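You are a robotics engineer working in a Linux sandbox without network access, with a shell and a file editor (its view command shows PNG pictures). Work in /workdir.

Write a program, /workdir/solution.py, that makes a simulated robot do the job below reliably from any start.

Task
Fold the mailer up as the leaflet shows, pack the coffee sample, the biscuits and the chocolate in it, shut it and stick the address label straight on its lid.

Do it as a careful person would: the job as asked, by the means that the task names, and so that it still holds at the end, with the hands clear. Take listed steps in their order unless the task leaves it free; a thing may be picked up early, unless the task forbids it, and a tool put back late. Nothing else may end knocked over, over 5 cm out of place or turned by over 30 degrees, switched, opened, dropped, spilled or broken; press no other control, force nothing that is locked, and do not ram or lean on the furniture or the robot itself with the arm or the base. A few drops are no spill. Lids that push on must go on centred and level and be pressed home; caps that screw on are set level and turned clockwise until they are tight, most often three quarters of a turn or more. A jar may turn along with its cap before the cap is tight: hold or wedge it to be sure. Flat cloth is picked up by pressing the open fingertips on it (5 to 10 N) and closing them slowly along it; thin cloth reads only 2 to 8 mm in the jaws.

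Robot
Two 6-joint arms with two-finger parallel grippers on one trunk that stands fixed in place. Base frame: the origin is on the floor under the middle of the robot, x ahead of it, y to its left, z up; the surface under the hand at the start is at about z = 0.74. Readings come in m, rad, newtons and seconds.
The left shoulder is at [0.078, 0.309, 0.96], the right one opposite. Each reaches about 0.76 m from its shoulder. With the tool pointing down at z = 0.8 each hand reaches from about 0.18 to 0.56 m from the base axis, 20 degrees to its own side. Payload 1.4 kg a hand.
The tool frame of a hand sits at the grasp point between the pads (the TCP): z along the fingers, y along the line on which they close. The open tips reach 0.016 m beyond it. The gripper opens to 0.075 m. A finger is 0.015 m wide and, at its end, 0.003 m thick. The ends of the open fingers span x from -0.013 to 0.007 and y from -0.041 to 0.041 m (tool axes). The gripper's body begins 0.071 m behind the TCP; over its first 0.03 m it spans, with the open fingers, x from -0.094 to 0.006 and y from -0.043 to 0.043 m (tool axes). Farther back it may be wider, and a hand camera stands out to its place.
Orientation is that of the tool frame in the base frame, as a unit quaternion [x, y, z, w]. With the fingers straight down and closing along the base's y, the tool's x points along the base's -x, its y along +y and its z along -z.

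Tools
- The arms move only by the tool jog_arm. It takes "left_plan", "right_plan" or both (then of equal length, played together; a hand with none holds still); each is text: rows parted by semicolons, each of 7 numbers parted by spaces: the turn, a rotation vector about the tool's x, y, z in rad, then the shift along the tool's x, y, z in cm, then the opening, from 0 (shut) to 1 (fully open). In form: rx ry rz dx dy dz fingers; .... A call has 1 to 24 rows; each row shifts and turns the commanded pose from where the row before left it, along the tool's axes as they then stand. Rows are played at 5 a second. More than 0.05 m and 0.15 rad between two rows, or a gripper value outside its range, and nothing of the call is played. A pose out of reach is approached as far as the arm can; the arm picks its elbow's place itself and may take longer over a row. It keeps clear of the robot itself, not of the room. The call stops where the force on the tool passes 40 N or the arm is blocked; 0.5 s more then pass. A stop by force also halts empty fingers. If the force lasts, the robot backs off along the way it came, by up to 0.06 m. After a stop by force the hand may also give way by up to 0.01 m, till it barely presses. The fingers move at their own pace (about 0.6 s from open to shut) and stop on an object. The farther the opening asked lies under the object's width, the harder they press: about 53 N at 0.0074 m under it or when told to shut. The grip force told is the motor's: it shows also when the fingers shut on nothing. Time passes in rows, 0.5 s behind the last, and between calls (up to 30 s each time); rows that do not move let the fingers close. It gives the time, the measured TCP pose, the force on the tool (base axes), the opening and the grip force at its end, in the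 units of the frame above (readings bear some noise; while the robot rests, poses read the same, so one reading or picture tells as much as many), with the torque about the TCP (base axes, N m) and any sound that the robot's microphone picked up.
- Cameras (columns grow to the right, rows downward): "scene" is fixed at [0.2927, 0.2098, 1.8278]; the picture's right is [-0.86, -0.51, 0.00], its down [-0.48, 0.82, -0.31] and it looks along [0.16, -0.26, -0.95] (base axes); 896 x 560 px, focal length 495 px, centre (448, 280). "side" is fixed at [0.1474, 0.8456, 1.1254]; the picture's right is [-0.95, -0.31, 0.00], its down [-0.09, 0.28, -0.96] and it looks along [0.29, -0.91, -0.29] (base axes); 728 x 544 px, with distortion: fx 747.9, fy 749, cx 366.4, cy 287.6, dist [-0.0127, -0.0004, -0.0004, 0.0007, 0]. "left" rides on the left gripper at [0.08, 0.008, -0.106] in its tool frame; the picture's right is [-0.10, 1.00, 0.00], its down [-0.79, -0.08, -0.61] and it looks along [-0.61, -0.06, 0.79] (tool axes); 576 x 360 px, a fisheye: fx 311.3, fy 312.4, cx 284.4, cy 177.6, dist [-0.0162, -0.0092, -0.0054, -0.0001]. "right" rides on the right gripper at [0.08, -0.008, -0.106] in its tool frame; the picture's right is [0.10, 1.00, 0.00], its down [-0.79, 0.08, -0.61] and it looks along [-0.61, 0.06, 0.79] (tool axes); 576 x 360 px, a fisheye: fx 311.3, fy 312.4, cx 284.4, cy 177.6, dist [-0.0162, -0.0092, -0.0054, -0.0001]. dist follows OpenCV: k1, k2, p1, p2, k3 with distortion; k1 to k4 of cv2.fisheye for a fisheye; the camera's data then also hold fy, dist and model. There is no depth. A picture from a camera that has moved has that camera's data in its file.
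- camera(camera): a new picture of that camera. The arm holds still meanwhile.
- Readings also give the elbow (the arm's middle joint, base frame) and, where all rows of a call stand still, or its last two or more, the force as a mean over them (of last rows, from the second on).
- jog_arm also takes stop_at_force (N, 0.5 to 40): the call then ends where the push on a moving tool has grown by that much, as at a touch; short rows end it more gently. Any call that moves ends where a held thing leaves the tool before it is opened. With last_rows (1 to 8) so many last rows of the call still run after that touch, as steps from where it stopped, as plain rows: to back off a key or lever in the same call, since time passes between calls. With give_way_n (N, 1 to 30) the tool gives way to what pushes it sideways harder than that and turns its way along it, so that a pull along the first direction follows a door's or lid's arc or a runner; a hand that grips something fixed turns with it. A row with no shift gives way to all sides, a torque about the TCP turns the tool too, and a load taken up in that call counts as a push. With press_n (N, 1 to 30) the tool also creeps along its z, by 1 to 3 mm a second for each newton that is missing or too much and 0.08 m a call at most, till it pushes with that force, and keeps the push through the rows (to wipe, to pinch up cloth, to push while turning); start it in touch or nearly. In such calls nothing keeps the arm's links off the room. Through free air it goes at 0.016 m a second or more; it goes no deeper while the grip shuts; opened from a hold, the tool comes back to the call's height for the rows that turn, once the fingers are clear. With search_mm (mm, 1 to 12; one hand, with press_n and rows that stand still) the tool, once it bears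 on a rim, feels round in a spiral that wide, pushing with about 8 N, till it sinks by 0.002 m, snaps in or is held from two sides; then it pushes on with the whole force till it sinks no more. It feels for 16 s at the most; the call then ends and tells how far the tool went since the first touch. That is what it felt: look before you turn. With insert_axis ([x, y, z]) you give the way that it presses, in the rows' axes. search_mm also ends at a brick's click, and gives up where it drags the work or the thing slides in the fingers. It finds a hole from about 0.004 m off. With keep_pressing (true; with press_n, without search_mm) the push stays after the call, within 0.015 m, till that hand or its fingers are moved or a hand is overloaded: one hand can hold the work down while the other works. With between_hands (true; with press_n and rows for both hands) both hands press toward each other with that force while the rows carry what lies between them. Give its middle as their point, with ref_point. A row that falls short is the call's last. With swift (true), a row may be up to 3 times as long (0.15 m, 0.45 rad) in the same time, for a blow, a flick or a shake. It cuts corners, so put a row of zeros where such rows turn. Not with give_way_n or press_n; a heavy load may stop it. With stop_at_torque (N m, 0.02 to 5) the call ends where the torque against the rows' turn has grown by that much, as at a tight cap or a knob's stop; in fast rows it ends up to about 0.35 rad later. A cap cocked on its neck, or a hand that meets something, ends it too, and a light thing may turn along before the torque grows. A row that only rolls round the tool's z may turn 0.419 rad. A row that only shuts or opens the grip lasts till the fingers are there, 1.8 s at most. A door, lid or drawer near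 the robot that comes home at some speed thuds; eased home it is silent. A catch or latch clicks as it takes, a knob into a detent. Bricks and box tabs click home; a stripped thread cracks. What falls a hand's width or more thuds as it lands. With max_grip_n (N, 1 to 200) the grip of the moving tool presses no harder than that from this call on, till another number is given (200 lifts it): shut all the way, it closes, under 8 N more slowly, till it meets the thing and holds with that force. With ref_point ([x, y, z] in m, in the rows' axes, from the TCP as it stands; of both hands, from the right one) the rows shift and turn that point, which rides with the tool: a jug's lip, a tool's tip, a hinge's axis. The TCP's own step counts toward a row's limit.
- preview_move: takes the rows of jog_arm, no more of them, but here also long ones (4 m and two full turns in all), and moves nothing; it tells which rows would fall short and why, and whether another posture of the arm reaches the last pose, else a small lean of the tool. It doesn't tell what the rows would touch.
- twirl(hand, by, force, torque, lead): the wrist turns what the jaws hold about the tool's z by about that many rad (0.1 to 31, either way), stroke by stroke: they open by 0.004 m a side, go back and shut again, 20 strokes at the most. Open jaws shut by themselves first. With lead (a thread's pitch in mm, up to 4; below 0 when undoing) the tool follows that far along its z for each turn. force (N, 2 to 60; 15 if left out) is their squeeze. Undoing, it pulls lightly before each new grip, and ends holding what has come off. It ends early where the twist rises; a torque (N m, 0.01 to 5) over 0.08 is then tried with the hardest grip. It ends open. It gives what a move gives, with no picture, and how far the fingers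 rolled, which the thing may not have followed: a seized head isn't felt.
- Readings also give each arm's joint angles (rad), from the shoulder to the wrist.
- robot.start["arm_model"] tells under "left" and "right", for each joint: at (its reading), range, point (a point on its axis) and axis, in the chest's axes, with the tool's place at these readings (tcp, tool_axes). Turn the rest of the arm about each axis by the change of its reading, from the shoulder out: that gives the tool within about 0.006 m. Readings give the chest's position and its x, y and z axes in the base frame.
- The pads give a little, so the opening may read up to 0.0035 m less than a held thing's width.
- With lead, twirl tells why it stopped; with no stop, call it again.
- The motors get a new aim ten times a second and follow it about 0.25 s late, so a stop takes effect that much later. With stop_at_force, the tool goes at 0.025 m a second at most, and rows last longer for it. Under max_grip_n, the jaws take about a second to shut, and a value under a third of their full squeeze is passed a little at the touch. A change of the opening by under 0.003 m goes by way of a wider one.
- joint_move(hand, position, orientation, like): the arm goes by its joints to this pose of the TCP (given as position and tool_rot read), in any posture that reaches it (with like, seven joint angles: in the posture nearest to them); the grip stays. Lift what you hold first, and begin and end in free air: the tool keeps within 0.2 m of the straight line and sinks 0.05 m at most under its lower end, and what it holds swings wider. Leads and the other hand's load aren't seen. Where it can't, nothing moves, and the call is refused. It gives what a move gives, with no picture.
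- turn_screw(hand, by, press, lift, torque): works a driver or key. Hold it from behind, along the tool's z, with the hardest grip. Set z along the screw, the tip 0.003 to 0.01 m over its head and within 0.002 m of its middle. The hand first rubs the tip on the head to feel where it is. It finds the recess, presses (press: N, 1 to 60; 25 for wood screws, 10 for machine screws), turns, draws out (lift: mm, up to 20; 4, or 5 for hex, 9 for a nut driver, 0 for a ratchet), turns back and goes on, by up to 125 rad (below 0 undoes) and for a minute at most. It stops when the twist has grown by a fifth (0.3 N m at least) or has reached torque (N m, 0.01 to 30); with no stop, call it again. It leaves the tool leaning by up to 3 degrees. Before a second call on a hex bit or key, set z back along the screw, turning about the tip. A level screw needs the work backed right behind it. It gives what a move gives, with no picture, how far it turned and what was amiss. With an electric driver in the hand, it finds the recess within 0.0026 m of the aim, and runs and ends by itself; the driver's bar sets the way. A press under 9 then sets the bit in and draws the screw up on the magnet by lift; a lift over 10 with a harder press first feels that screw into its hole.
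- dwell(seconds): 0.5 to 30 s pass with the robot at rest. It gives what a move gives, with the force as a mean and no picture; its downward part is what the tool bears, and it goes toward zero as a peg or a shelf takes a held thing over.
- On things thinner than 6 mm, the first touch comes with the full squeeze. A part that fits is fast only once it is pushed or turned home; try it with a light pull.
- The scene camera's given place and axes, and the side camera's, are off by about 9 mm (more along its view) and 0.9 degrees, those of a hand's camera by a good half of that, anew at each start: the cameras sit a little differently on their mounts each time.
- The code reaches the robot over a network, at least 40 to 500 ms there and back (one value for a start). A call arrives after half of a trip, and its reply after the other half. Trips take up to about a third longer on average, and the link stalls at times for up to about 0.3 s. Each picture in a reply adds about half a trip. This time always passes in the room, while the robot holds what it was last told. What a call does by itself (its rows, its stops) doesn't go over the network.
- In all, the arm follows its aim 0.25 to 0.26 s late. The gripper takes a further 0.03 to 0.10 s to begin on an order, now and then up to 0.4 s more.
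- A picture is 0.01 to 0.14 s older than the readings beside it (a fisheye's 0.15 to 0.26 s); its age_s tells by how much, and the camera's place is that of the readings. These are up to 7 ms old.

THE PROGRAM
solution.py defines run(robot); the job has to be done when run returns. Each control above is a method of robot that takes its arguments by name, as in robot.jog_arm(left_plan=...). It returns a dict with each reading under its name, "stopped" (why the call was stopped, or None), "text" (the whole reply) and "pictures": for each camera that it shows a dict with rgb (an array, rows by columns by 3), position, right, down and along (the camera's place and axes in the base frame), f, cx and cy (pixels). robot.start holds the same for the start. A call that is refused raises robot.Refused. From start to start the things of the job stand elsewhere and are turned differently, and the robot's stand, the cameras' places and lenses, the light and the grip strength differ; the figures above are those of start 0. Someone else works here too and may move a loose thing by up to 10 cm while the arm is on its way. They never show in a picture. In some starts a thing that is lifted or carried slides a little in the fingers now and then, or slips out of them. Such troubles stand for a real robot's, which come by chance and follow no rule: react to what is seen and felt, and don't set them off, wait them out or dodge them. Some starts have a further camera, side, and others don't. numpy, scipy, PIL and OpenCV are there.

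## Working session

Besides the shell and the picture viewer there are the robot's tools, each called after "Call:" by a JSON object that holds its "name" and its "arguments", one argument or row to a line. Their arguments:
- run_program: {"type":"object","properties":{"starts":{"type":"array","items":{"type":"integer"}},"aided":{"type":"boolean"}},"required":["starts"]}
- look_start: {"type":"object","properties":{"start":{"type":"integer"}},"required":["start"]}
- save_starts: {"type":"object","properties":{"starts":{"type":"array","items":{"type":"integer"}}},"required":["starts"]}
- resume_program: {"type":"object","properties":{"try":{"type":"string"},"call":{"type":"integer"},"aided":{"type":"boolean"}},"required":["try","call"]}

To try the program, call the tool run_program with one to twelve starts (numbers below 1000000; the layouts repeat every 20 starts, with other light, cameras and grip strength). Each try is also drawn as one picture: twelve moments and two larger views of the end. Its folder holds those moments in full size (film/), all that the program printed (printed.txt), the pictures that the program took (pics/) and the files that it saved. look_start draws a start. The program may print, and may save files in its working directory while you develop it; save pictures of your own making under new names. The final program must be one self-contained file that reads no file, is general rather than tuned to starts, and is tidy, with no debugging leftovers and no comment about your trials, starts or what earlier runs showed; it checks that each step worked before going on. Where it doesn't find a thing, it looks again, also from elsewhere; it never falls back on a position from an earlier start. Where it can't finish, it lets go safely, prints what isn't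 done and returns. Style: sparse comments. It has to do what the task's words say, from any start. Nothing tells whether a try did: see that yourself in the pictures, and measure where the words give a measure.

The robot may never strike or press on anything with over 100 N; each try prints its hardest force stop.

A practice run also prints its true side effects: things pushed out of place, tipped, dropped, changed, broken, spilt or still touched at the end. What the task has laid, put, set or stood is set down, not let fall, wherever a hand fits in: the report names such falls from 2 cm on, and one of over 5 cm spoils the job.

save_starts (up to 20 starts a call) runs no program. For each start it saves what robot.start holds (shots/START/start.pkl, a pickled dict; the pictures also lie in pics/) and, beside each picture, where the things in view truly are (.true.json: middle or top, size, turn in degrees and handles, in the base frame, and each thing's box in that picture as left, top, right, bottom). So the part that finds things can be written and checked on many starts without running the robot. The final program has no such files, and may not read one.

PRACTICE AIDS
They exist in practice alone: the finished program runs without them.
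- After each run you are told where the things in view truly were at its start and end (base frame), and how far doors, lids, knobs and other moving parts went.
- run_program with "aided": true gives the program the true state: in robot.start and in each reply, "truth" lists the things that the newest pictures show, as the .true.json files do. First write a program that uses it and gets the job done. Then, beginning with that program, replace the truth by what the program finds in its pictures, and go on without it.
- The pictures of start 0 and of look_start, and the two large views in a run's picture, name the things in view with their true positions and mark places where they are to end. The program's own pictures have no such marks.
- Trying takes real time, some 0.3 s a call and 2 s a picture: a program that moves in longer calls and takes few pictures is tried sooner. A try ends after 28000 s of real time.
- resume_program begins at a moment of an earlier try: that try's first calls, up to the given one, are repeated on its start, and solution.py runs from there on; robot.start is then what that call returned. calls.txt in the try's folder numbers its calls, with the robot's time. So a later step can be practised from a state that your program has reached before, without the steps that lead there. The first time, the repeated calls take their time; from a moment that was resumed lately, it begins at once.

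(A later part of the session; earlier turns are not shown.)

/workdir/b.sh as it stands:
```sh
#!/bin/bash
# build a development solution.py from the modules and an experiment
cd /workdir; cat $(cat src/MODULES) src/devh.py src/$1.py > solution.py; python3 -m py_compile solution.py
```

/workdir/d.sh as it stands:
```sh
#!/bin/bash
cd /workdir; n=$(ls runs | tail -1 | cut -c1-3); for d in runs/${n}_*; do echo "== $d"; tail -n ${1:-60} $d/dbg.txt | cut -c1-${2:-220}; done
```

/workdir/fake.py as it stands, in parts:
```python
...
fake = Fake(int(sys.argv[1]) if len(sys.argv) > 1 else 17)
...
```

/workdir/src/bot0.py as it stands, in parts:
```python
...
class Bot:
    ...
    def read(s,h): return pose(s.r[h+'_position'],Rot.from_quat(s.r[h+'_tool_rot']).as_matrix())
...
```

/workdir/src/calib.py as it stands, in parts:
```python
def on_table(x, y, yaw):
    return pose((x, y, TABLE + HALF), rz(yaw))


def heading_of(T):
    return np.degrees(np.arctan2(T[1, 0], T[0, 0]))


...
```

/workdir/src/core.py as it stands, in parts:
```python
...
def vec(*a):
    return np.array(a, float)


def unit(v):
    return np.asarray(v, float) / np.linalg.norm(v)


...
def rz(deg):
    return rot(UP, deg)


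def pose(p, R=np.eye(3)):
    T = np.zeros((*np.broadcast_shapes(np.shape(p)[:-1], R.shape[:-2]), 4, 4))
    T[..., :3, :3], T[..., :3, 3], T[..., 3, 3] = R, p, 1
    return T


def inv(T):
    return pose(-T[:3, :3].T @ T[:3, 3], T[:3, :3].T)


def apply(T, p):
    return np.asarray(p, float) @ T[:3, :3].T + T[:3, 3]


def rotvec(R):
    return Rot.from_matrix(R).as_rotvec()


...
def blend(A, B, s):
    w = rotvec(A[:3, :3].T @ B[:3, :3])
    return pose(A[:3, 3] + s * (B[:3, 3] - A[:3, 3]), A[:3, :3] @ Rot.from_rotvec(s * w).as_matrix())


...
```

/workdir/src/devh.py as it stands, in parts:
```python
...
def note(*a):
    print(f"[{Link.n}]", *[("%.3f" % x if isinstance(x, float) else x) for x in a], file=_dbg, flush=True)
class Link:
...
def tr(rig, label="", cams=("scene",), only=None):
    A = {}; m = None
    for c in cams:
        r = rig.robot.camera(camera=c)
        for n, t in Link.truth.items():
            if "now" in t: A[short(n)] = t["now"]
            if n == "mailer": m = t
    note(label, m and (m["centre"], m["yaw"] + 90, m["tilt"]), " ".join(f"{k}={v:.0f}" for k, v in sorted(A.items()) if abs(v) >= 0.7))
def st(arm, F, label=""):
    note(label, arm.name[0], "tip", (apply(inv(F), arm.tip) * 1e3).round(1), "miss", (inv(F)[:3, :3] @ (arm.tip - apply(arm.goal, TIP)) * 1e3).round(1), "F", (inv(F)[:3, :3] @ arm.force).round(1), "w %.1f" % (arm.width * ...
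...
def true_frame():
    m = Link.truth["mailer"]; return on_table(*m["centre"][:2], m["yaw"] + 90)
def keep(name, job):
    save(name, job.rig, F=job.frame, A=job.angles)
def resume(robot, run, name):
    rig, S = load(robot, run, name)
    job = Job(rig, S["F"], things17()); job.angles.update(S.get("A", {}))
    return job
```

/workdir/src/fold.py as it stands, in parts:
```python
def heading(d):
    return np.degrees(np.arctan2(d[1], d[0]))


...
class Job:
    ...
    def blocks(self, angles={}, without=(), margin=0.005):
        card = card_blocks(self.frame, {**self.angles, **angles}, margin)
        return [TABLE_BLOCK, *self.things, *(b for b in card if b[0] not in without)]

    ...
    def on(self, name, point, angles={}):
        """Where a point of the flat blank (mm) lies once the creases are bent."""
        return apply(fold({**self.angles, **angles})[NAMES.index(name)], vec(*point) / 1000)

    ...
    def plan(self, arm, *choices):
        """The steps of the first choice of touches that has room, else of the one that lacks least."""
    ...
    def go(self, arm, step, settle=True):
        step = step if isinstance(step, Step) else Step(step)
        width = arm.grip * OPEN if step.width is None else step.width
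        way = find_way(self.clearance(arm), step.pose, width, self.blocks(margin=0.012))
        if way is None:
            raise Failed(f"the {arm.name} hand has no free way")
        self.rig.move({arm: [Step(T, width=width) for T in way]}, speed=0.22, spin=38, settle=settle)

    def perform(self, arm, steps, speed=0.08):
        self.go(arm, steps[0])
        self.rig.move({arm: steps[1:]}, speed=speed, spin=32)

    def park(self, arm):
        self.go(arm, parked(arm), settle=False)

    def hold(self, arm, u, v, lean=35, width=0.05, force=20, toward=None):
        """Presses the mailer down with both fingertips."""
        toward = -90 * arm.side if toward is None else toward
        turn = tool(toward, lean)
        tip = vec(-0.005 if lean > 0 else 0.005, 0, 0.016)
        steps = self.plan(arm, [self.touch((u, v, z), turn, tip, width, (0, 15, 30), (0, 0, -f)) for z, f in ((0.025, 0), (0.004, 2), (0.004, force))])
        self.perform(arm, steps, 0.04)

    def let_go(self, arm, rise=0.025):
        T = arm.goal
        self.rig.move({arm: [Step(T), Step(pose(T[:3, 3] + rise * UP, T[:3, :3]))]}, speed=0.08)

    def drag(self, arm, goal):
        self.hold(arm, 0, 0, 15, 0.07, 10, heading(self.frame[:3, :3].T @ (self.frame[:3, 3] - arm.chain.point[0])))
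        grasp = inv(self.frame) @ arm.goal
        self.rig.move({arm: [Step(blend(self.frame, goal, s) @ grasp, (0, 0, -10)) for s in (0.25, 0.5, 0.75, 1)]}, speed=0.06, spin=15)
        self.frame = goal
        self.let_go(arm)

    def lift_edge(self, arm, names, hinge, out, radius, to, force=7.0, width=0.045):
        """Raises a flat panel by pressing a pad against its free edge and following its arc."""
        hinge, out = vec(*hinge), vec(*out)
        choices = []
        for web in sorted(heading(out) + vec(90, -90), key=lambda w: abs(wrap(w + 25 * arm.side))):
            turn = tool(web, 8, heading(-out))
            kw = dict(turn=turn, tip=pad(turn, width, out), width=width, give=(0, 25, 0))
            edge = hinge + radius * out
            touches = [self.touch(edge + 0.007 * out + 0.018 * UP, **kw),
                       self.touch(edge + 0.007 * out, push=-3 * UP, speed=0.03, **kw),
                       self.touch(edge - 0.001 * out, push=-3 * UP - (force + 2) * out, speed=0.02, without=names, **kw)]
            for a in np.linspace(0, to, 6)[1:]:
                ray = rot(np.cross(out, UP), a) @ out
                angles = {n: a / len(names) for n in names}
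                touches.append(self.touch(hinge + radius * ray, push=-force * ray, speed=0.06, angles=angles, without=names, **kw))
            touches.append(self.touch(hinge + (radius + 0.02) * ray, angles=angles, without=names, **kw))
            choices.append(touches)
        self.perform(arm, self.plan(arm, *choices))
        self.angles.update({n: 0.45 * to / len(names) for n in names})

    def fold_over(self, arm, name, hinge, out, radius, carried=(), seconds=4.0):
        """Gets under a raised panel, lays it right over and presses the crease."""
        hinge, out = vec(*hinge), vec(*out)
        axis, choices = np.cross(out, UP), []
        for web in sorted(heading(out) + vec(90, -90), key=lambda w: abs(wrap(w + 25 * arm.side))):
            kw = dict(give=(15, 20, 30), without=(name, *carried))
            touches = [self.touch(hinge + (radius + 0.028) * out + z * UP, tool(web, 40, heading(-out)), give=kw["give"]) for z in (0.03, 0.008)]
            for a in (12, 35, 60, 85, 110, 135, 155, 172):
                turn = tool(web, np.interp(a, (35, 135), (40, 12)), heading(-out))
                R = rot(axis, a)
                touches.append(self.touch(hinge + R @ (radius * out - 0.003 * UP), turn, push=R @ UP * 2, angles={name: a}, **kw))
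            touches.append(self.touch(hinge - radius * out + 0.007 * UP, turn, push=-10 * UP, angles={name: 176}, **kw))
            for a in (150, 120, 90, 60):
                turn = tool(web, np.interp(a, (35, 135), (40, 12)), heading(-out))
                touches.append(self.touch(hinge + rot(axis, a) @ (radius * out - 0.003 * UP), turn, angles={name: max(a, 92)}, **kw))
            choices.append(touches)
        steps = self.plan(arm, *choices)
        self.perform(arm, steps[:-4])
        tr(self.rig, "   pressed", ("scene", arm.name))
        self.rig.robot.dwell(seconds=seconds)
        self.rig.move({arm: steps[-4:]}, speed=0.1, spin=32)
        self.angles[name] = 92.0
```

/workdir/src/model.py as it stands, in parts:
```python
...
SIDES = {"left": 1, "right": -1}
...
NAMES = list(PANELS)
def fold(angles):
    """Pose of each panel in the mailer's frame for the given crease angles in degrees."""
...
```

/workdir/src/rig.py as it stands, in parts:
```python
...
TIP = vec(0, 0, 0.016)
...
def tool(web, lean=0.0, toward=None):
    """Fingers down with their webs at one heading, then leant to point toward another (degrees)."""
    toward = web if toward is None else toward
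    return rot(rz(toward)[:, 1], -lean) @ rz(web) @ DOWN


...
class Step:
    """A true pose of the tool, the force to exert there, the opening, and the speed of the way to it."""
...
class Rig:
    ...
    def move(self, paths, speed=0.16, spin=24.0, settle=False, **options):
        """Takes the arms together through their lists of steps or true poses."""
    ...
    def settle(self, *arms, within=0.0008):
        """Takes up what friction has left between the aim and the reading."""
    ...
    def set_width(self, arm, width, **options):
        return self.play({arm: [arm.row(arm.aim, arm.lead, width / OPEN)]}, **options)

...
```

```bash
cd /workdir; sed -i 's/speed=0.22, spin=38/speed=0.22, spin=32/; s/speed=speed, spin=32)/speed=speed, spin=30)/; s/speed=0.1, spin=32)/speed=0.1, spin=30)/' src/fold.py; ./b.sh x1; python3 fake.py 2>&1 | tail -20; ls start0/pics
```

```text
  plan left lack 0.0 
  plan left lack 0.1 back
  plan right lack 0.0 
  plan right lack 0.0 
  plan right lack 0.1 back
  plan left lack 0.0 
  plan left lack 0.0 
robot time 81 s, cpu 9 s
000_left.json
000_left.png
000_right.json
000_right.png
000_scene.json
000_scene.png
000_side.json
000_side.png
```

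View /workdir/start0/pics/000_scene.png

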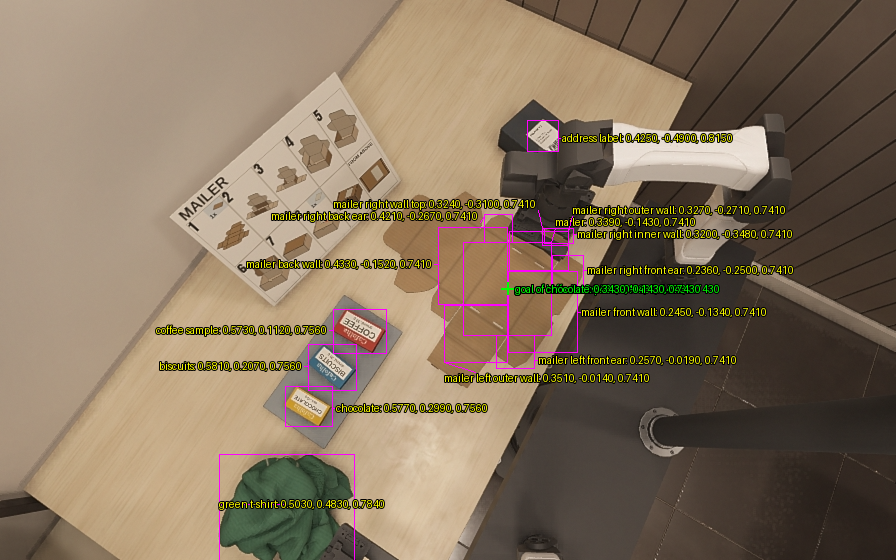

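Call:
{"name": "resume_program", "arguments": {
  "try": "007_start17",
  "call": 28,
  "aided": true
}}

```text
start 17: the program ran to its end; ended at 196 s after 70 calls; force stops 0; side effects: none; picture: runs/021_start17/film.png
truly, at the start (base frame, m): mailer middle [0.341, -0.033, 0.741], turned -101.0 degrees; coffee sample middle [0.593, 0.288, 0.756], turned 88.0 degrees; mailer inside top [0.345, -0.034, 0.743], turned -101.0 degrees; biscuits middle [0.499, 0.302, 0.756], turned 79.0 degrees; chocolate middle [0.407, 0.305, 0.756], turned 87.0 degrees; address label middle [0.436, -0.362, 0.815], turned -101.0 degrees; mailer right outer wall middle [0.317, -0.16, 0.741], turned to -0.0 degrees (shut 90.0, open 0.0); mailer right wall top middle [0.309, -0.198, 0.741], turned to 0.0 degrees (shut 90.0, open 0.0); mailer right front ear middle [0.228, -0.13, 0.741], turned to -0.0 degrees (shut 90.0, open 0.0); mailer right back ear middle [0.41, -0.165, 0.741], turned to 0.0 degrees (shut 90.0, open 0.0); mailer front wall middle [0.249, -0.015, 0.741], turned to 0.0 degrees (shut 90.0, open 0.0); mailer back wall middle [0.434, -0.051, 0.741], turned to -0.0 degrees (shut 90.0, open 0.0); mailer right inner wall middle [0.302, -0.235, 0.741], turned to 0.0 degrees (shut 90.0, open 0.0); mailer right lid wing middle [0.504, -0.176, 0.741], turned to 0.0 degrees (shut 90.0, open 0.0); mailer left outer wall middle [0.366, 0.093, 0.741], turned to -0.0 degrees (shut 90.0, open 0.0); mailer lid middle [0.525, -0.069, 0.741], turned to -0.0 degrees (shut 90.0, open 0.0)
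truly, at the end (base frame, m): mailer middle [0.343, -0.033, 0.742], turned -101.0 degrees; coffee sample middle [0.593, 0.288, 0.756], turned 88.0 degrees; mailer inside top [0.347, -0.034, 0.743], turned -101.0 degrees; biscuits middle [0.499, 0.302, 0.756], turned 79.0 degrees; chocolate middle [0.407, 0.305, 0.756], turned 87.0 degrees; address label middle [0.436, -0.362, 0.815], turned -101.0 degrees; label feeder middle [0.476, -0.37, 0.777], turned -101.0 degrees; mailer right inner wall middle [0.304, -0.236, 0.742], turned to -0.0 degrees (shut 90.0, open 0.0); mailer right wall top middle [0.311, -0.198, 0.742], turned to -0.0 degrees (shut 90.0, open 0.0); gift goods board middle [0.499, 0.298, 0.744], turned 84.0 degrees; green t-shirt middle [0.503, 0.583, 0.784]; mailer right outer wall middle [0.318, -0.16, 0.742], turned to 0.0 degrees (shut 90.0, open 0.0); mailer left inner wall middle [0.381, 0.169, 0.742], turned to -0.0 degrees (shut 90.0, open 0.0); mailer right back ear middle [0.418, -0.134, 0.767], turned to 101.9 degrees (shut 90.0, open 0.0); mailer right front ear middle [0.229, -0.13, 0.742], turned to 0.0 degrees (shut 90.0, open 0.0); mailer left wall top middle [0.374, 0.132, 0.742], turned to -0.0 degrees (shut 90.0, open 0.0)
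truly, parts that move: mailer right outer wall turns from 90 (shut) to 0 (open) degrees: -0 at the start, -0 to -0 on the way, 0 at the end; mailer right wall top turns from 90 (shut) to 0 (open) degrees: 0 at the start, 0 to 0 on the way, -0 at the end; mailer right front ear turns from 90 (shut) to 0 (open) degrees: -0 at the start, -0 to -0 on the way, 0 at the end; mailer right back ear turns from 90 (shut) to 0 (open) degrees: 0 at the start, 0 to 172 on the way, 101.9 at the end; mailer front wall turns from 90 (shut) to 0 (open) degrees: 0 at the start, 0 to 0 on the way, 0 at the end; mailer back wall turns from 90 (shut) to 0 (open) degrees: -0 at the start, -0 to 0.1 on the way, -0 at the end; mailer right inner wall turns from 90 (shut) to 0 (open) degrees: 0 at the start, 0 to 0 on the way, -0 at the end; mailer right lid wing turns from 90 (shut) to 0 (open) degrees: 0 at the start, 0 to 0.3 on the way, 0.3 at the end
```

```bash
cd /workdir; ./d.sh; ls runs | tail -1; ls runs/$(ls runs | tail -1)/pics
```

```text
== runs/021_start17
[29] start ([0.341, -0.033, 0.741], -11.0, 0) 
[29]   plan left lack 0.0 
[39] dragged ([0.342, -0.033, 0.741], -11.0, 0) 
[39] [ 0.328 -0.032  0.741]
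[39]   plan left lack 0.1 back
[45]   plan right lack 0.0 
[53] lifted ([0.342, -0.033, 0.742], -11.0, 0) Rbackear=8
[53]   plan right lack 0.2 feeder
[60]    pressed ([0.343, -0.033, 0.742], -11.0, 0) Rbackear=172
[64] folded ([0.343, -0.033, 0.742], -11.0, 0) Rbackear=102
[67]   plan right lack 0.1 back
[74]   plan left lack 0.0 
[82] lifted ([0.343, -0.033, 0.742], -11.0, 0) Lbackear=12 Rbackear=102
[82]   plan left lack 0.0 
[90]    pressed ([0.343, -0.033, 0.742], -11.0, 0) Lbackear=172 Rbackear=102
[94] folded ([0.343, -0.033, 0.742], -11.0, 0) Lbackear=102 Rbackear=102
[98] CHECKPOINT ears
021_start17
038_scene.json
038_scene.png
049_scene.json
049_scene.png
050_left.json
050_left.png
066_scene.json
066_scene.png
067_right.json
067_right.png
074_scene.json
074_scene.png
075_right.json
075_right.png
079_scene.json
079_scene.png
080_right.json
080_right.png
101_scene.json
101_scene.png
102_left.json
102_left.png
110_scene.json
110_scene.png
111_left.json
111_left.png
114_scene.json
114_scene.png
115_left.json
115_left.png
```

```bash
cd /workdir; cat mont.py; python3 mont.py - 3 520 '050_left.png' '067_right.png' '075_right.png' '080_right.png' '102_left.png' '115_left.png'; cat runs/021_start17/calls.txt | sed -n 28,42p | cut -c1-150
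```

```text
import sys,glob
from PIL import Image, ImageDraw
def mont(files,cols,w,out,crop=None):
    ims=[Image.open(f).convert('RGB') for f in files]
    if crop: ims=[i.crop(crop) for i in ims]
    h=int(w*ims[0].size[1]/ims[0].size[0])
    M=Image.new('RGB',(cols*w,-(-len(ims)//cols)*h))
    for k,(i,f) in enumerate(zip(ims,files)):
        i=i.resize((w,h),Image.LANCZOS); ImageDraw.Draw(i).text((3,3),f.split('/')[-1][:-4],fill=(255,255,0)); M.paste(i,((k%cols)*w,(k//cols)*h))
    M.save(out)
if __name__=='__main__':
    # mont.py run cols width pattern...
    d=sorted(glob.glob('runs/*'))[-1] if sys.argv[1]=='-' else glob.glob('runs/%03d_*'%int(sys.argv[1]))[0]
    crop=None; fs=[]
    for p in sys.argv[4:]:
        if p.startswith('crop='): crop=tuple(map(int,p[5:].split(',')))
        else: fs+=sorted(glob.glob(d+'/pics/'+p+'.png'))
    mont(fs,int(sys.argv[2]),int(sys.argv[3]),'tmp/m.png',crop); print(d,len(fs))
28 64.5 s jog_arm
29 64.8 s camera
30 69.4 s jog_arm
31 70.4 s jog_arm
32 71.3 s jog_arm
33 72.4 s jog_arm
34 73.4 s jog_arm
35 75.2 s jog_arm
36 76.8 s jog_arm
37 78.6 s jog_arm
38 78.9 s camera
39 79.5 s camera
40 82.6 s jog_arm
41 83.6 s jog_arm
42 84.5 s jog_armTraceback (most recent call last):
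  File "/workdir/mont.py", line 18, in <module>
    mont(fs,int(sys.argv[2]),int(sys.argv[3]),'tmp/m.png',crop); print(d,len(fs))
    ~~~~^^^^^^^^^^^^^^^^^^^^^^^^^^^^^^^^^^^^^^^^^^^^^^^^^^^^^^^
  File "/workdir/mont.py", line 6, in mont
    h=int(w*ims[0].size[1]/ims[0].size[0])
            ~~~^^^
IndexError: list index out of range
```

View /workdir/tmp/m.png

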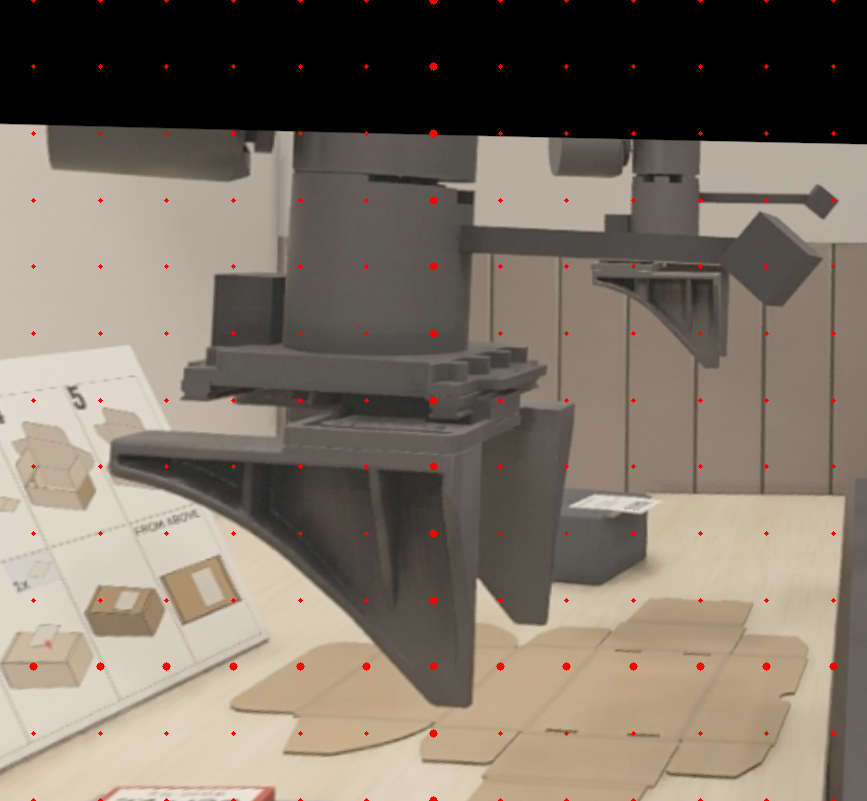

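```bash
cd /workdir; python3 mont.py - 3 520 '050_left' '067_right' '075_right' '080_right' '102_left' '115_left'; cat runs/021_start17/calls.txt | sed -n 28,42p | cut -c1-150 >/dev/null
```

```text
runs/021_start17 6
```

View /workdir/tmp/m.png

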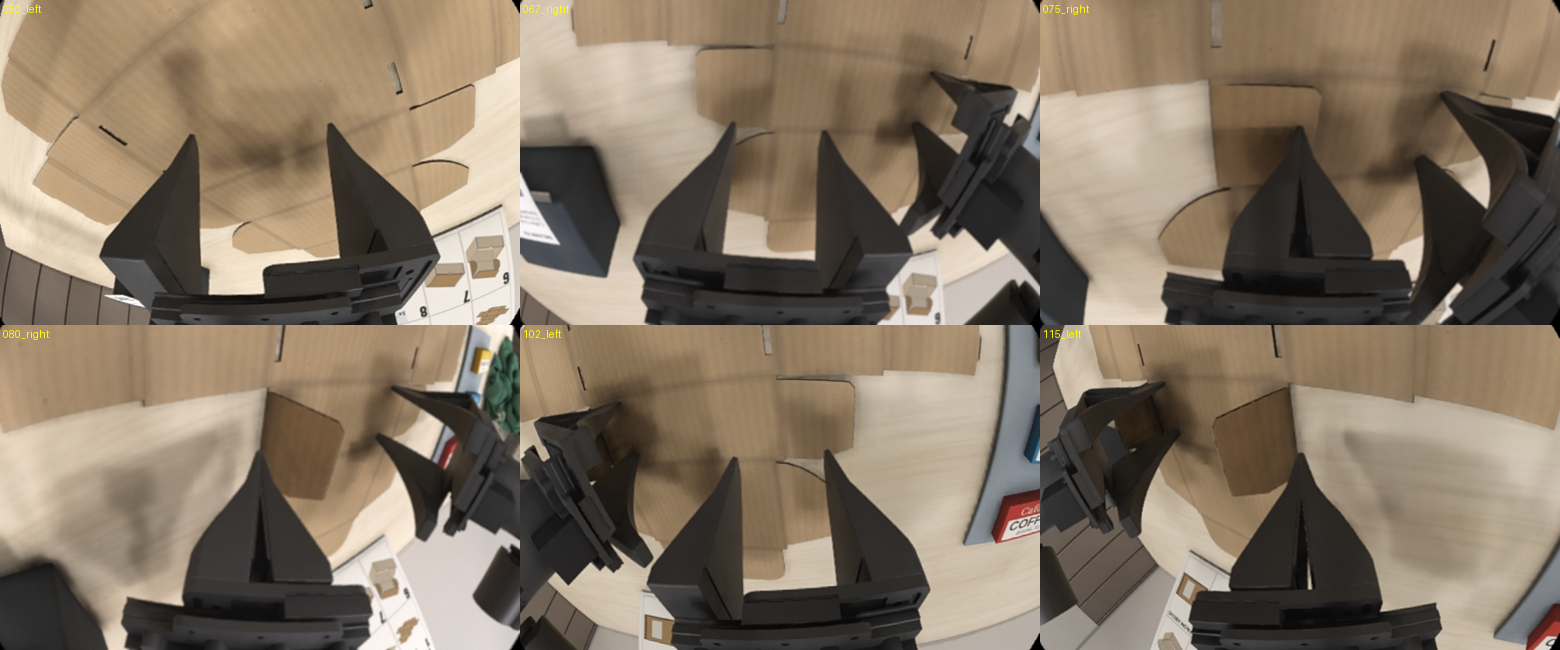

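```bash
cd /workdir; cat > src/x2.py <<'E'
def main(robot):
    job=resume(robot,'007_start17','cal'); rig=job.rig
    L,R=rig.left,rig.right
    F=job.frame
    tr(rig,'start')
    job.hold(L,0,0,15,0.07,5,heading(F[:3,:3].T@(F[:3,3]-L.chain.point[0])))
    G=L.goal
    for f in (5,12):
        for d,a in (((0,0,0),0),((0,-0.04,0),0),((0,0,0),0),((-0.0,0,0),25),((0,0,0),0)):
            T=pose(G[:3,3]+d,rz(a)@G[:3,:3])
            rig.move({L:Step(T,(0,0,-f))},speed=0.05,spin=15)
            st(L,F,f'f={f} {d} {a} turn {np.degrees(rotvec(L.pose[:3,:3]@G[:3,:3].T))}'); tr(rig)
E
./b.sh x2
```

```text
(no output)
```

Call:
{"name": "resume_program", "arguments": {
  "try": "007_start17",
  "call": 28,
  "aided": true
}}

```text
start 17: the program ran to its end; ended at 98 s after 27 calls; force stops 0; side effects: gift box is still touched; picture: runs/022_start17/film.png
truly, at the start (base frame, m): mailer middle [0.341, -0.033, 0.741], turned -101.0 degrees; coffee sample middle [0.593, 0.288, 0.756], turned 88.0 degrees; mailer inside top [0.345, -0.034, 0.743], turned -101.0 degrees; biscuits middle [0.499, 0.302, 0.756], turned 79.0 degrees; chocolate middle [0.407, 0.305, 0.756], turned 87.0 degrees; address label middle [0.436, -0.362, 0.815], turned -101.0 degrees; mailer right outer wall middle [0.317, -0.16, 0.741], turned to -0.0 degrees (shut 90.0, open 0.0); mailer right wall top middle [0.309, -0.198, 0.741], turned to 0.0 degrees (shut 90.0, open 0.0); mailer right front ear middle [0.228, -0.13, 0.741], turned to -0.0 degrees (shut 90.0, open 0.0); mailer right back ear middle [0.41, -0.165, 0.741], turned to 0.0 degrees (shut 90.0, open 0.0); mailer front wall middle [0.249, -0.015, 0.741], turned to 0.0 degrees (shut 90.0, open 0.0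); mailer back wall middle [0.434, -0.051, 0.741], turned to -0.0 degrees (shut 90.0, open 0.0); mailer right inner wall middle [0.302, -0.235, 0.741], turned to 0.0 degrees (shut 90.0, open 0.0); mailer right lid wing middle [0.504, -0.176, 0.741], turned to 0.0 degrees (shut 90.0, open 0.0); mailer left outer wall middle [0.366, 0.093, 0.741], turned to -0.0 degrees (shut 90.0, open 0.0); mailer lid middle [0.525, -0.069, 0.741], turned to -0.0 degrees (shut 90.0, open 0.0)
truly, at the end (base frame, m): mailer middle [0.34, -0.039, 0.741], turned -100.0 degrees; coffee sample middle [0.593, 0.288, 0.756], turned 88.0 degrees; mailer inside top [0.344, -0.039, 0.743], turned -100.0 degrees; biscuits middle [0.499, 0.302, 0.756], turned 79.0 degrees; chocolate middle [0.407, 0.305, 0.756], turned 87.0 degrees; address label middle [0.436, -0.362, 0.815], turned -101.0 degrees; mailer front wall middle [0.247, -0.022, 0.742], turned to 0.1 degrees (shut 90.0, open 0.0); mailer back wall middle [0.433, -0.055, 0.741], turned to 0.0 degrees (shut 90.0, open 0.0); mailer left outer wall middle [0.362, 0.088, 0.741], turned to 0.0 degrees (shut 90.0, open 0.0); mailer left front ear middle [0.268, 0.092, 0.742], turned to 0.0 degrees (shut 90.0, open 0.0); mailer right outer wall middle [0.318, -0.166, 0.742], turned to 0.0 degrees (shut 90.0, open 0.0); mailer left back ear middle [0.452, 0.06, 0.741], turned to 0.0 degrees (shut 90.0, open 0.0); mailer right front ear middle [0.228, -0.137, 0.742], turned to 0.0 degrees (shut 90.0, open 0.0); mailer left wall top middle [0.369, 0.127, 0.742], turned to 0.0 degrees (shut 90.0, open 0.0); mailer right back ear middle [0.412, -0.169, 0.742], turned to 0.0 degrees (shut 90.0, open 0.0); mailer right wall top middle [0.311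, -0.204, 0.742], turned to -0.0 degrees (shut 90.0, open 0.0)
truly, parts that move: mailer right outer wall turns from 90 (shut) to 0 (open) degrees: -0 at the start, -0 to 0.1 on the way, 0 at the end; mailer right wall top turns from 90 (shut) to 0 (open) degrees: 0 at the start, 0 to 0 on the way, -0 at the end; mailer right front ear turns from 90 (shut) to 0 (open) degrees: -0 at the start, -0 to -0 on the way, 0 at the end; mailer right back ear turns from 90 (shut) to 0 (open) degrees: 0 at the start, 0 to 0 on the way, 0 at the end; mailer front wall turns from 90 (shut) to 0 (open) degrees: 0 at the start, 0 to 0.1 on the way, 0.1 at the end; mailer back wall turns from 90 (shut) to 0 (open) degrees: -0 at the start, -0 to -0 on the way, 0 at the end; mailer right inner wall turns from 90 (shut) to 0 (open) degrees: 0 at the start, 0 to 0 on the way, 0 at the end; mailer right lid wing turns from 90 (shut) to 0 (open) degrees: 0 at the start, 0 to 0 on the way, 0 at the end
```

```bash
cd /workdir; ./d.sh
```

```text
== runs/022_start17
[29] start ([0.341, -0.033, 0.741], -11.0, 0) 
[29]   plan left lack 0.0 
[36] f=5 (0, 0, 0) 0 turn [0.718 0.38  0.586] l tip [-5.1  5.9  4.4] miss [-1.4  2.8  1.7] F [ 0.2 -0.8  9.9] w 69.9
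[37]  ([0.341, -0.033, 0.741], -11.0, 0) 
[38] f=5 (0, -0.04, 0) 0 turn [4.59  1.757 0.185] l tip [ -4.7 -13.6   5.4] miss [-8.8 22.5  2.7] F [-3.7  7.3 10.2] w 69.6
[39]  ([0.34, -0.046, 0.741], -10.0, 0) 
[40] f=5 (0, 0, 0) 0 turn [-1.599 -0.392 -0.989] l tip [-2.4 -8.1  5.4] miss [  1.3 -11.2   2.7] F [ 0.5 -4.8  5.6] w 69.6
[41]  ([0.34, -0.046, 0.741], -10.0, 0) 
[42] f=5 (-0.0, 0, 0) 25 turn [-1.913 -1.426 24.84 ] l tip [ 8.2 -1.7  5.3] miss [11.  -6.3  2.6] F [-1.7  0.9  5.1] w 69.9
[43]  ([0.34, -0.039, 0.741], -10.0, 0) 
[44] f=5 (0, 0, 0) 0 turn [-0.236  0.435  0.33 ] l tip [-6.1  3.1  4.7] miss [-2.3  0.   2. ] F [-3.4 -0.5  6.9] w 70.1
[45]  ([0.34, -0.039, 0.741], -10.0, 0) 
[46] f=12 (0, 0, 0) 0 turn [ 0.069  0.382 -0.152] l tip [-6.2  4.   4. ] miss [-2.5  0.9  1.3] F [ 0.6 -1.4 12.5] w 70.1
[47]  ([0.34, -0.039, 0.741], -10.0, 0) 
[48] f=12 (0, -0.04, 0) 0 turn [6.623 3.039 0.168] l tip [-9.1 -0.9  4.6] miss [-13.2  35.2   1.9] F [-3.4 10.6 19.1] w 69.6
[49]  ([0.34, -0.039, 0.741], -10.0, 0) 
[50] f=12 (0, 0, 0) 0 turn [0.527 0.456 0.3  ] l tip [-6.8  3.4  3.9] miss [-3.1  0.3  1.2] F [ 0.5 -1.5 13. ] w 69.5
[51]  ([0.34, -0.039, 0.741], -10.0, 0) 
[52] f=12 (-0.0, 0, 0) 25 turn [-0.122 -0.449 22.972] l tip [0.3 3.2 3.9] miss [ 3.2 -1.5  1.2] F [-3.1  2.9 13.8] w 70.1
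[53]  ([0.34, -0.039, 0.741], -10.0, 0) 
[54] f=12 (0, 0, 0) 0 turn [0.949 1.388 0.379] l tip [-11.9   6.7   3.9] miss [-8.2  3.6  1.2] F [-0.8 -1.7 13.3] w 69.7
[55]  ([0.34, -0.039, 0.741], -10.0, 0) 
```

```bash
cd /workdir; python3 - <<'E'
import re
s=open('src/fold.py').read()
a=s.index("    def drag(self"); b=s.index("    def lift_edge")
s=s[:a]+'''    def pinch_ear(self, arm, side, lean=10):
        """Takes a standing back ear between the fingers."""
        name = f"{side} back ear"
        at = self.on(name, (92, SIDES[side] * 121, 0))
        turn = tool(0, lean + 0.45 * self.angles["back"])
        kw = dict(turn=turn, give=(10, 25, 0))
        steps = self.plan(arm, [self.touch(at - d * turn[:, 2], width=0.04, **kw) for d in (0.045, 0.0)])
        self.perform(arm, steps)
        self.rig.settle(arm, within=0.0015)
        self.rig.set_width(arm, 0)
        note("  pinched", arm.width)
        return at

    def carry(self, arm, goal):
        """Slides the mailer over the table by what the hand holds."""
        grasp = inv(self.frame) @ arm.goal
        self.rig.move({arm: [blend(self.frame, goal, s) @ grasp for s in (0.25, 0.5, 0.75, 1)]}, speed=0.07, spin=20, settle=True)
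        self.frame = goal

    def release(self, arm, width=0.035, back=0.045):
        self.rig.set_width(arm, width)
        self.rig.move({arm: arm.goal @ pose((0, 0, -back))}, speed=0.1)

    def swing_back_wall(self, arm, side, angles, force=4.0):
        """Turns the back wall by the ear in the hand."""
        name, touches = f"{side} back ear", []
        held = apply(inv(self.frame @ fold(self.angles)[NAMES.index(name)]), apply(arm.goal, TIP)) * 1000
        for a in angles:
            at = self.on(name, held, {"back": a})
            ray = unit((at - vec(0.059, 0, 0)) * vec(1, 0, 1))
            push = force * (np.cross(ray, (0, 1, 0)) * (a > self.angles["back"]) - 0.6 * ray)
            touches.append(self.touch(at, tool(0, 10 + 0.45 * a), give=(0, 20, 0), push=push, angles={"back": a}, without=(name,)))
        self.rig.move({arm: self.plan(arm, touches)}, speed=0.05, spin=25)
        self.angles["back"] = angles[-1]

'''+s[b:]
s=s.replace('''def hold(self, arm, u, v, lean=35, width=0.05, force=20, toward=None):''','''def hold(self, arm, u, v, lean=35, width=0.05, force=20, toward=None, later=()):''')
s=s.replace('''        steps = self.plan(arm, [self.touch((u, v, z), turn, tip, width, (0, 15, 30), (0, 0, -f)) for z, f in ((0.025, 0), (0.004, 2), (0.004, force))])
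        self.perform(arm, steps, 0.04)''','''        touches = [self.touch((u, v, z), turn, tip, width, (0, 15, 30), (0, 0, -f)) for z, f in ((0.025, 0), (0.004, 2), (0.004, force))]
        for touch in touches[1:]:
            touch.blocks += [b for angles in later for b in self.blocks(angles) if b[0] in NAMES]
        self.perform(arm, self.plan(arm, touches), 0.04)''')
open('src/fold.py','w').write(s)
s=open('src/devh.py').read()
s+='''
PART = {"front wall": "front", "back wall": "back", "lid": "lid", "tuck flap": "tuck"}
for _s in SIDES: PART.update({f"{_s} outer wall": f"{_s} outer", f"{_s} wall top": f"{_s} top", f"{_s} inner wall": f"{_s} inner", f"{_s} lid wing": f"{_s} wing", f"{_s} front ear": f"{_s} front ear", f"{_s} back ear": f"{_s} back ear"})
OFF17 = pose((-0.014, 0.001, 0))
def sync(job, label="", arm=None, **fake):
    if FAKE:
        job.angles.update({k.replace("_", " "): v for k, v in fake.items()}); return
    A = {}
    for c in ("scene",) + ((arm.name,) if arm else ()) + (("side",) if SIDE else ()):
        job.rig.robot.camera(camera=c)
        for n, t in Link.truth.items():
            if "now" in t: A[PART.get(n[7:], n)] = t["now"]
            if n == "mailer": m = t; job.frame = OFF17 @ true_frame()
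    job.angles.update({k: v for k, v in A.items() if k in NAMES})
    note(label, m["centre"], m["yaw"] + 90, m["tilt"], " ".join(f"{''.join(w[0].upper() if w in SIDES else w[:5] for w in k.split())}={v:.0f}" for k, v in sorted(A.items()) if abs(v) >= 1.5))
SIDE = True
'''
open('src/devh.py','w').write(s)
E
cat > src/x2.py <<'E'
def main(robot):
    job=resume(robot,'007_start17','cal'); rig=job.rig
    L,R=rig.left,rig.right
    note(job.frame[:3,3],heading_of(job.frame))
    for s,arm,other in ((-1,R,L),(1,L,R)):
        name=arm.name+' back ear'
        job.hold(other,0.092,-s*0.04,30)
        job.lift_edge(arm,[name],(0.09,s*0.09,0),(0,s,0),0.054,60)
        sync(job,'lifted',**{name:10})
        job.fold_over(arm,name,(0.09,s*0.09,0),(0,s,0),0.04,seconds=0.5)
        job.let_go(other); job.park(other)
        sync(job,'folded',**{name:95})
        if s<0:
            job.pinch_ear(arm,arm.name)
            job.carry(arm,on_table(0.33,-0.04,0))
            job.release(arm)
            sync(job,'carried',arm)
    keep('ears',job)
    job.hold(R,0.0,-0.02,35,later=[{'back':60},{'back':95}])
    job.pinch_ear(L,'left')
    sync(job,'pinched',L)
    job.swing_back_wall(L,'left',[15,30,45,60,75,90,96])
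    sync(job,'swung',L); st(L,job.frame)
    job.let_go(R); job.park(R)
    job.swing_back_wall(L,'left',[85,70,55],0)
    job.carry(L,on_table(0.385,-0.04,0))
    job.release(L)
    sync(job,'carried',L,back=50)
    job.park(L)
    keep('back',job)
E
./b.sh x2; python3 fake.py 2>&1 | tail -30; grep -o '"name": "mailer[^"]*"' shots/0/pics/000_scene.true.json | tr '\n' ' '; ls shots/17/pics
```

```text
[ 0.327 -0.032  0.741] -11.267
  plan left lack 0.1 back
  plan right lack 0.0 
  plan right lack 0.4 feeder
  plan right lack 0.0 
  pinched 0.000
  plan right lack 0.1 back
  plan left lack 0.0 
  plan left lack 0.0 
     key [ 0.33  -0.06   0.745] tilt [  0.   -7.5 -30. ] {'floor': 0.9, 'tuck': 0.9, 'right back ear': 6.3}
     key [ 0.33  -0.06   0.745] tilt [  0.   -7.5 -30. ] {'floor': 0.9, 'tuck': 0.9, 'right back ear': 6.3}
  plan right lack 6.3 right back ear
  plan left lack 0.0 
  pinched 0.000
  plan left lack 0.0 
 l tip [24.8 87.3 29.6] miss [ 0. -0. -0.] F [0. 0. 0.] w 0.0
  plan left lack 0.0 
robot time 101 s, cpu 42 s
"name": "mailer" "name": "mailer inside" "name": "mailer front wall" "name": "mailer right front ear" "name": "mailer right outer wall" "name": "mailer right wall top" "name": "mailer back wall" "name": "mailer left front ear" "name": "mailer right back ear" "name": "mailer right inner wall" "name": "mailer left outer wall" 000_left.json
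000_left.png
000_left.true.json
000_right.json
000_right.png
000_right.true.json
000_scene.json
000_scene.png
000_scene.true.json
000_side.json
000_side.png
000_side.true.json
```

```bash
cd /workdir; sed -i "s/job.hold(R,0.0,-0.02,35,later/job.hold(R,-0.01,-0.015,25,toward=60,later/" src/x2.py; ./b.sh x2; python3 fake.py 2>&1 | tail -8
```

```text
  plan left lack 0.0 
  plan right lack 1.3 floor
  plan left lack 0.0 
  pinched 0.000
  plan left lack 0.0 
 l tip [24.8 87.3 29.6] miss [ 0. -0. -0.] F [0. 0. 0.] w 0.0
  plan left lack 0.0 
robot time 100 s, cpu 23 s
```

Call:
{"name": "resume_program", "arguments": {
  "try": "007_start17",
  "call": 28,
  "aided": true
}}

```text
start 17: the program ran to its end; ended at 210 s after 88 calls; force stops 0; side effects: gift box is still touched; gift box left back ear is still touched; picture: runs/023_start17/film.png
truly, at the start (base frame, m): mailer middle [0.341, -0.033, 0.741], turned -101.0 degrees; coffee sample middle [0.593, 0.288, 0.756], turned 88.0 degrees; mailer inside top [0.345, -0.034, 0.743], turned -101.0 degrees; biscuits middle [0.499, 0.302, 0.756], turned 79.0 degrees; chocolate middle [0.407, 0.305, 0.756], turned 87.0 degrees; address label middle [0.436, -0.362, 0.815], turned -101.0 degrees; mailer right outer wall middle [0.317, -0.16, 0.741], turned to -0.0 degrees (shut 90.0, open 0.0); mailer right wall top middle [0.309, -0.198, 0.741], turned to 0.0 degrees (shut 90.0, open 0.0); mailer right front ear middle [0.228, -0.13, 0.741], turned to -0.0 degrees (shut 90.0, open 0.0); mailer right back ear middle [0.41, -0.165, 0.741], turned to 0.0 degrees (shut 90.0, open 0.0); mailer front wall middle [0.249, -0.015, 0.741], turned to 0.0 degrees (shut 90.0, open 0.0); mailer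 back wall middle [0.434, -0.051, 0.741], turned to -0.0 degrees (shut 90.0, open 0.0); mailer right inner wall middle [0.302, -0.235, 0.741], turned to 0.0 degrees (shut 90.0, open 0.0); mailer right lid wing middle [0.504, -0.176, 0.741], turned to 0.0 degrees (shut 90.0, open 0.0); mailer left outer wall middle [0.366, 0.093, 0.741], turned to -0.0 degrees (shut 90.0, open 0.0); mailer lid middle [0.525, -0.069, 0.741], turned to -0.0 degrees (shut 90.0, open 0.0)
truly, at the end (base frame, m): mailer middle [0.35, -0.033, 0.741], turned -90.0 degrees; coffee sample middle [0.593, 0.288, 0.756], turned 88.0 degrees; mailer inside top [0.354, -0.033, 0.743], turned -90.0 degrees; biscuits middle [0.499, 0.302, 0.756], turned 79.0 degrees; chocolate middle [0.407, 0.305, 0.756], turned 87.0 degrees; address label middle [0.436, -0.362, 0.815], turned -101.0 degrees; mailer left back ear middle [0.444, 0.083, 0.743], turned to 2.8 degrees (shut 90.0, open 0.0); mailer front wall middle [0.256, -0.033, 0.742], turned to 0.1 degrees (shut 90.0, open 0.0); mailer left outer wall middle [0.35, 0.096, 0.742], turned to 0.0 degrees (shut 90.0, open 0.0); mailer left wall top middle [0.351, 0.135, 0.742], turned to 0.0 degrees (shut 90.0, open 0.0); mailer right outer wall middle [0.35, -0.162, 0.741], turned to 0.0 degrees (shut 90.0, open 0.0); mailer left lid wing middle [0.538, 0.075, 0.742], turned to 0.3 degrees (shut 90.0, open 0.0); mailer right front ear middle [0.257, -0.149, 0.742], turned to 0.0 degrees (shut 90.0, open 0.0); mailer back wall middle [0.445, -0.033, 0.741], turned to 0.0 degrees (shut 90.0, open 0.0); mailer left inner wall middle [0.351, 0.173, 0.742], turned to 0.0 degrees (shut 90.0, open 0.0); mailer right back ear middle [0.443, -0.123, 0.768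], turned to 89.9 degrees (shut 90.0, open 0.0)
truly, parts that move: mailer right outer wall turns from 90 (shut) to 0 (open) degrees: -0 at the start, -0 to -0 on the way, 0 at the end; mailer right wall top turns from 90 (shut) to 0 (open) degrees: 0 at the start, 0 to 0 on the way, -0 at the end; mailer right front ear turns from 90 (shut) to 0 (open) degrees: -0 at the start, -0 to -0 on the way, 0 at the end; mailer right back ear turns from 90 (shut) to 0 (open) degrees: 0 at the start, 0 to 172 on the way, 89.9 at the end; mailer front wall turns from 90 (shut) to 0 (open) degrees: 0 at the start, 0 to 0.1 on the way, 0.1 at the end; mailer back wall turns from 90 (shut) to 0 (open) degrees: -0 at the start, -0.1 to 0.3 on the way, 0 at the end; mailer right inner wall turns from 90 (shut) to 0 (open) degrees: 0 at the start, 0 to 0 on the way, -0 at the end; mailer right lid wing turns from 90 (shut) to 0 (open) degrees: 0 at the start, 0 to 0.2 on the way, 0.2 at the end
CRASH
```

```bash
cd /workdir; ./d.sh | grep -v "plan .* lack 0\.[0-9]"; ls runs/$(ls runs | tail -1)/pics | grep side.png | tr '\n' ' '
```

```text
== runs/023_start17
[28] [ 0.327 -0.032  0.741] -11.267
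[43] lifted [0.341, -0.033, 0.742] -11.000 0 Rbackear=12
[51]    pressed ([0.341, -0.033, 0.742], -11.0, 0) Rbackear=172
[57] folded [0.341, -0.033, 0.742] -11.000 0 Rbackear=98
[66]   pinched 0.002
[76] carried [0.345, -0.037, 0.742] 0.000 0 Rbackear=90
[90] lifted [0.345, -0.037, 0.742] 0.000 0 Lbackear=9 Rbackear=90
[95]    pressed ([0.345, -0.037, 0.742], 0.0, 0) Lbackear=10 Rbackear=90
[102] folded [0.345, -0.037, 0.742] 0.000 0 Lbackear=10 Rbackear=90
[102] CHECKPOINT ears
[102]   plan right lack 1.3 floor
[113]   pinched 0.000
[116] pinched [0.35, -0.033, 0.741] 0.000 0 Lbackear=3 Rbackear=90
[116]      key [0.387 0.085 0.769] tilt [0. 0. 0.] {'tuck': 7.6, 'left wing': 12.2}
[116]      key [0.389 0.085 0.769] tilt [0. 0. 0.] {'tuck': 3.4, 'left wing': 5.6}
[116]   plan left lack 12.2 left wing
[116] Traceback (most recent call last):
  File "solution.py", line 1061, in run
    try: main(Link(robot))
         ~~~~^^^^^^^^^^^^^
  File "solution.py", line 1125, in main
    job.swing_back_wall(L,'left',[15,30,45,60,75,90,96])
    ~~~~~~~~~~~~~~~~~~~^^^^^^^^^^^^^^^^^^^^^^^^^^^^^^^^^
  File "solution.py", line 971, in swing_back_wall
    self.rig.move({arm: self.plan(arm, touches)}, speed=0.05, spin=25)
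                        ~~~~~~~~~^^^^^^^^^^^^^^
  File "solution.py", line 907, in plan
    raise Failed(f"the {arm.name} hand has no room ({best[1]})")
sol.Failed: the left hand has no room (left wing)

056_side.png 073_side.png 094_side.png 110_side.png 124_side.png 139_side.png 
```

```bash
cd /workdir; python3 - <<'E'
s=open('src/fold.py').read()
s=s.replace("def lift_edge(self, arm, names, hinge, out, radius, to, force=7.0, width=0.045):","def lift_edge(self, arm, names, hinge, out, radius, to, force=7.0, width=0.045, lean=8, speed=0.06):")
s=s.replace("turn = tool(web, 8, heading(-out))\n            kw = dict(turn=turn, tip=pad","turn = tool(web, lean, heading(-out))\n            kw = dict(turn=turn, tip=pad")
s=s.replace("push=-force * ray, speed=0.06,","push=-force * ray, speed=speed,")
open('src/fold.py','w').write(s)
E
cat > src/x2.py <<'E'
def main(robot):
    job=resume(robot,'007_start17','cal'); rig=job.rig
    L,R=rig.left,rig.right
    global SIDE; SIDE=False
    for s,arm,other,u,nm,kw in ((-1,R,L,0.09,'back',dict(force=13)),(-1,R,L,-0.09,'front',dict(force=13,lean=16)),(1,L,R,0.09,'back',dict(force=7,lean=16)),(1,L,R,-0.09,'front',dict(force=10,lean=1,width=0.03))):
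        name=arm.name+f' {nm} ear'
        try:
            job.hold(other,u*0.9,-s*0.04,30)
            job.lift_edge(arm,[name],(u,s*0.09,0),(0,s,0),0.054,65,**kw)
        except Failed as e: note(e)
        sync(job,f'lifted {name} {kw}',arm,**{name:10})
        job.let_go(other); job.park(arm)
E
./b.sh x2; python3 fake.py 2>&1 | tail -12
```

```text
  plan left lack 0.1 floor
  plan right lack 0.0 
  plan left lack 0.1 floor
  plan right lack 0.0 
  plan right lack 0.1 floor
  plan left lack 0.0 
  plan right lack 0.1 floor
  plan left lack 0.4 tuck
robot time 75 s, cpu 3 s
```

Call:
{"name": "resume_program", "arguments": {
  "try": "007_start17",
  "call": 28,
  "aided": true
}}

```text
start 17: the program ran to its end; ended at 184 s after 64 calls; force stops 0; side effects: none; picture: runs/024_start17/film.png
truly, at the start (base frame, m): mailer middle [0.341, -0.033, 0.741], turned -101.0 degrees; coffee sample middle [0.593, 0.288, 0.756], turned 88.0 degrees; mailer inside top [0.345, -0.034, 0.743], turned -101.0 degrees; biscuits middle [0.499, 0.302, 0.756], turned 79.0 degrees; chocolate middle [0.407, 0.305, 0.756], turned 87.0 degrees; address label middle [0.436, -0.362, 0.815], turned -101.0 degrees; mailer right outer wall middle [0.317, -0.16, 0.741], turned to -0.0 degrees (shut 90.0, open 0.0); mailer right wall top middle [0.309, -0.198, 0.741], turned to 0.0 degrees (shut 90.0, open 0.0); mailer right front ear middle [0.228, -0.13, 0.741], turned to -0.0 degrees (shut 90.0, open 0.0); mailer right back ear middle [0.41, -0.165, 0.741], turned to 0.0 degrees (shut 90.0, open 0.0); mailer front wall middle [0.249, -0.015, 0.741], turned to 0.0 degrees (shut 90.0, open 0.0); mailer back wall middle [0.434, -0.051, 0.741], turned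 to -0.0 degrees (shut 90.0, open 0.0); mailer right inner wall middle [0.302, -0.235, 0.741], turned to 0.0 degrees (shut 90.0, open 0.0); mailer right lid wing middle [0.504, -0.176, 0.741], turned to 0.0 degrees (shut 90.0, open 0.0); mailer left outer wall middle [0.366, 0.093, 0.741], turned to -0.0 degrees (shut 90.0, open 0.0); mailer lid middle [0.525, -0.069, 0.741], turned to -0.0 degrees (shut 90.0, open 0.0)
truly, at the end (base frame, m): mailer middle [0.343, -0.031, 0.742], turned -101.0 degrees; coffee sample middle [0.593, 0.288, 0.756], turned 88.0 degrees; mailer inside top [0.347, -0.032, 0.743], turned -101.0 degrees; biscuits middle [0.499, 0.302, 0.756], turned 79.0 degrees; chocolate middle [0.407, 0.305, 0.756], turned 87.0 degrees; address label middle [0.436, -0.362, 0.815], turned -101.0 degrees; mailer front wall middle [0.251, -0.013, 0.742], turned to 0.0 degrees (shut 90.0, open 0.0); mailer right front ear middle [0.23, -0.128, 0.743], turned to 2.9 degrees (shut 90.0, open 0.0); mailer right outer wall middle [0.319, -0.158, 0.742], turned to 0.1 degrees (shut 90.0, open 0.0); mailer left front ear middle [0.274, 0.101, 0.742], turned to 1.2 degrees (shut 90.0, open 0.0); mailer right wall top middle [0.311, -0.196, 0.742], turned to 0.0 degrees (shut 90.0, open 0.0); mailer back wall middle [0.436, -0.049, 0.742], turned to -0.0 degrees (shut 90.0, open 0.0); mailer left outer wall middle [0.368, 0.095, 0.742], turned to 0.0 degrees (shut 90.0, open 0.0); mailer right back ear middle [0.412, -0.163, 0.742], turned to 1.7 degrees (shut 90.0, open 0.0); mailer right inner wall middle [0.304, -0.234, 0.742], turned to 0.0 degrees (shut 90.0, open 0.0); mailer left wall top middle [0.375, 0.133, 0.742], turned to -0.0 degrees (shut 90.0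, open 0.0)
truly, parts that move: mailer right outer wall turns from 90 (shut) to 0 (open) degrees: -0 at the start, -0 to 0.1 on the way, 0.1 at the end; mailer right wall top turns from 90 (shut) to 0 (open) degrees: 0 at the start, 0 to 0 on the way, 0 at the end; mailer right front ear turns from 90 (shut) to 0 (open) degrees: -0 at the start, -0 to 2.9 on the way, 2.9 at the end; mailer right back ear turns from 90 (shut) to 0 (open) degrees: 0 at the start, 0 to 1.7 on the way, 1.7 at the end; mailer front wall turns from 90 (shut) to 0 (open) degrees: 0 at the start, 0 to 0 on the way, 0 at the end; mailer back wall turns from 90 (shut) to 0 (open) degrees: -0 at the start, -0.1 to -0 on the way, -0 at the end; mailer right inner wall turns from 90 (shut) to 0 (open) degrees: 0 at the start, 0 to 0 on the way, 0 at the end; mailer right lid wing turns from 90 (shut) to 0 (open) degrees: 0 at the start, 0 to 0.1 on the way, 0.1 at the end
```

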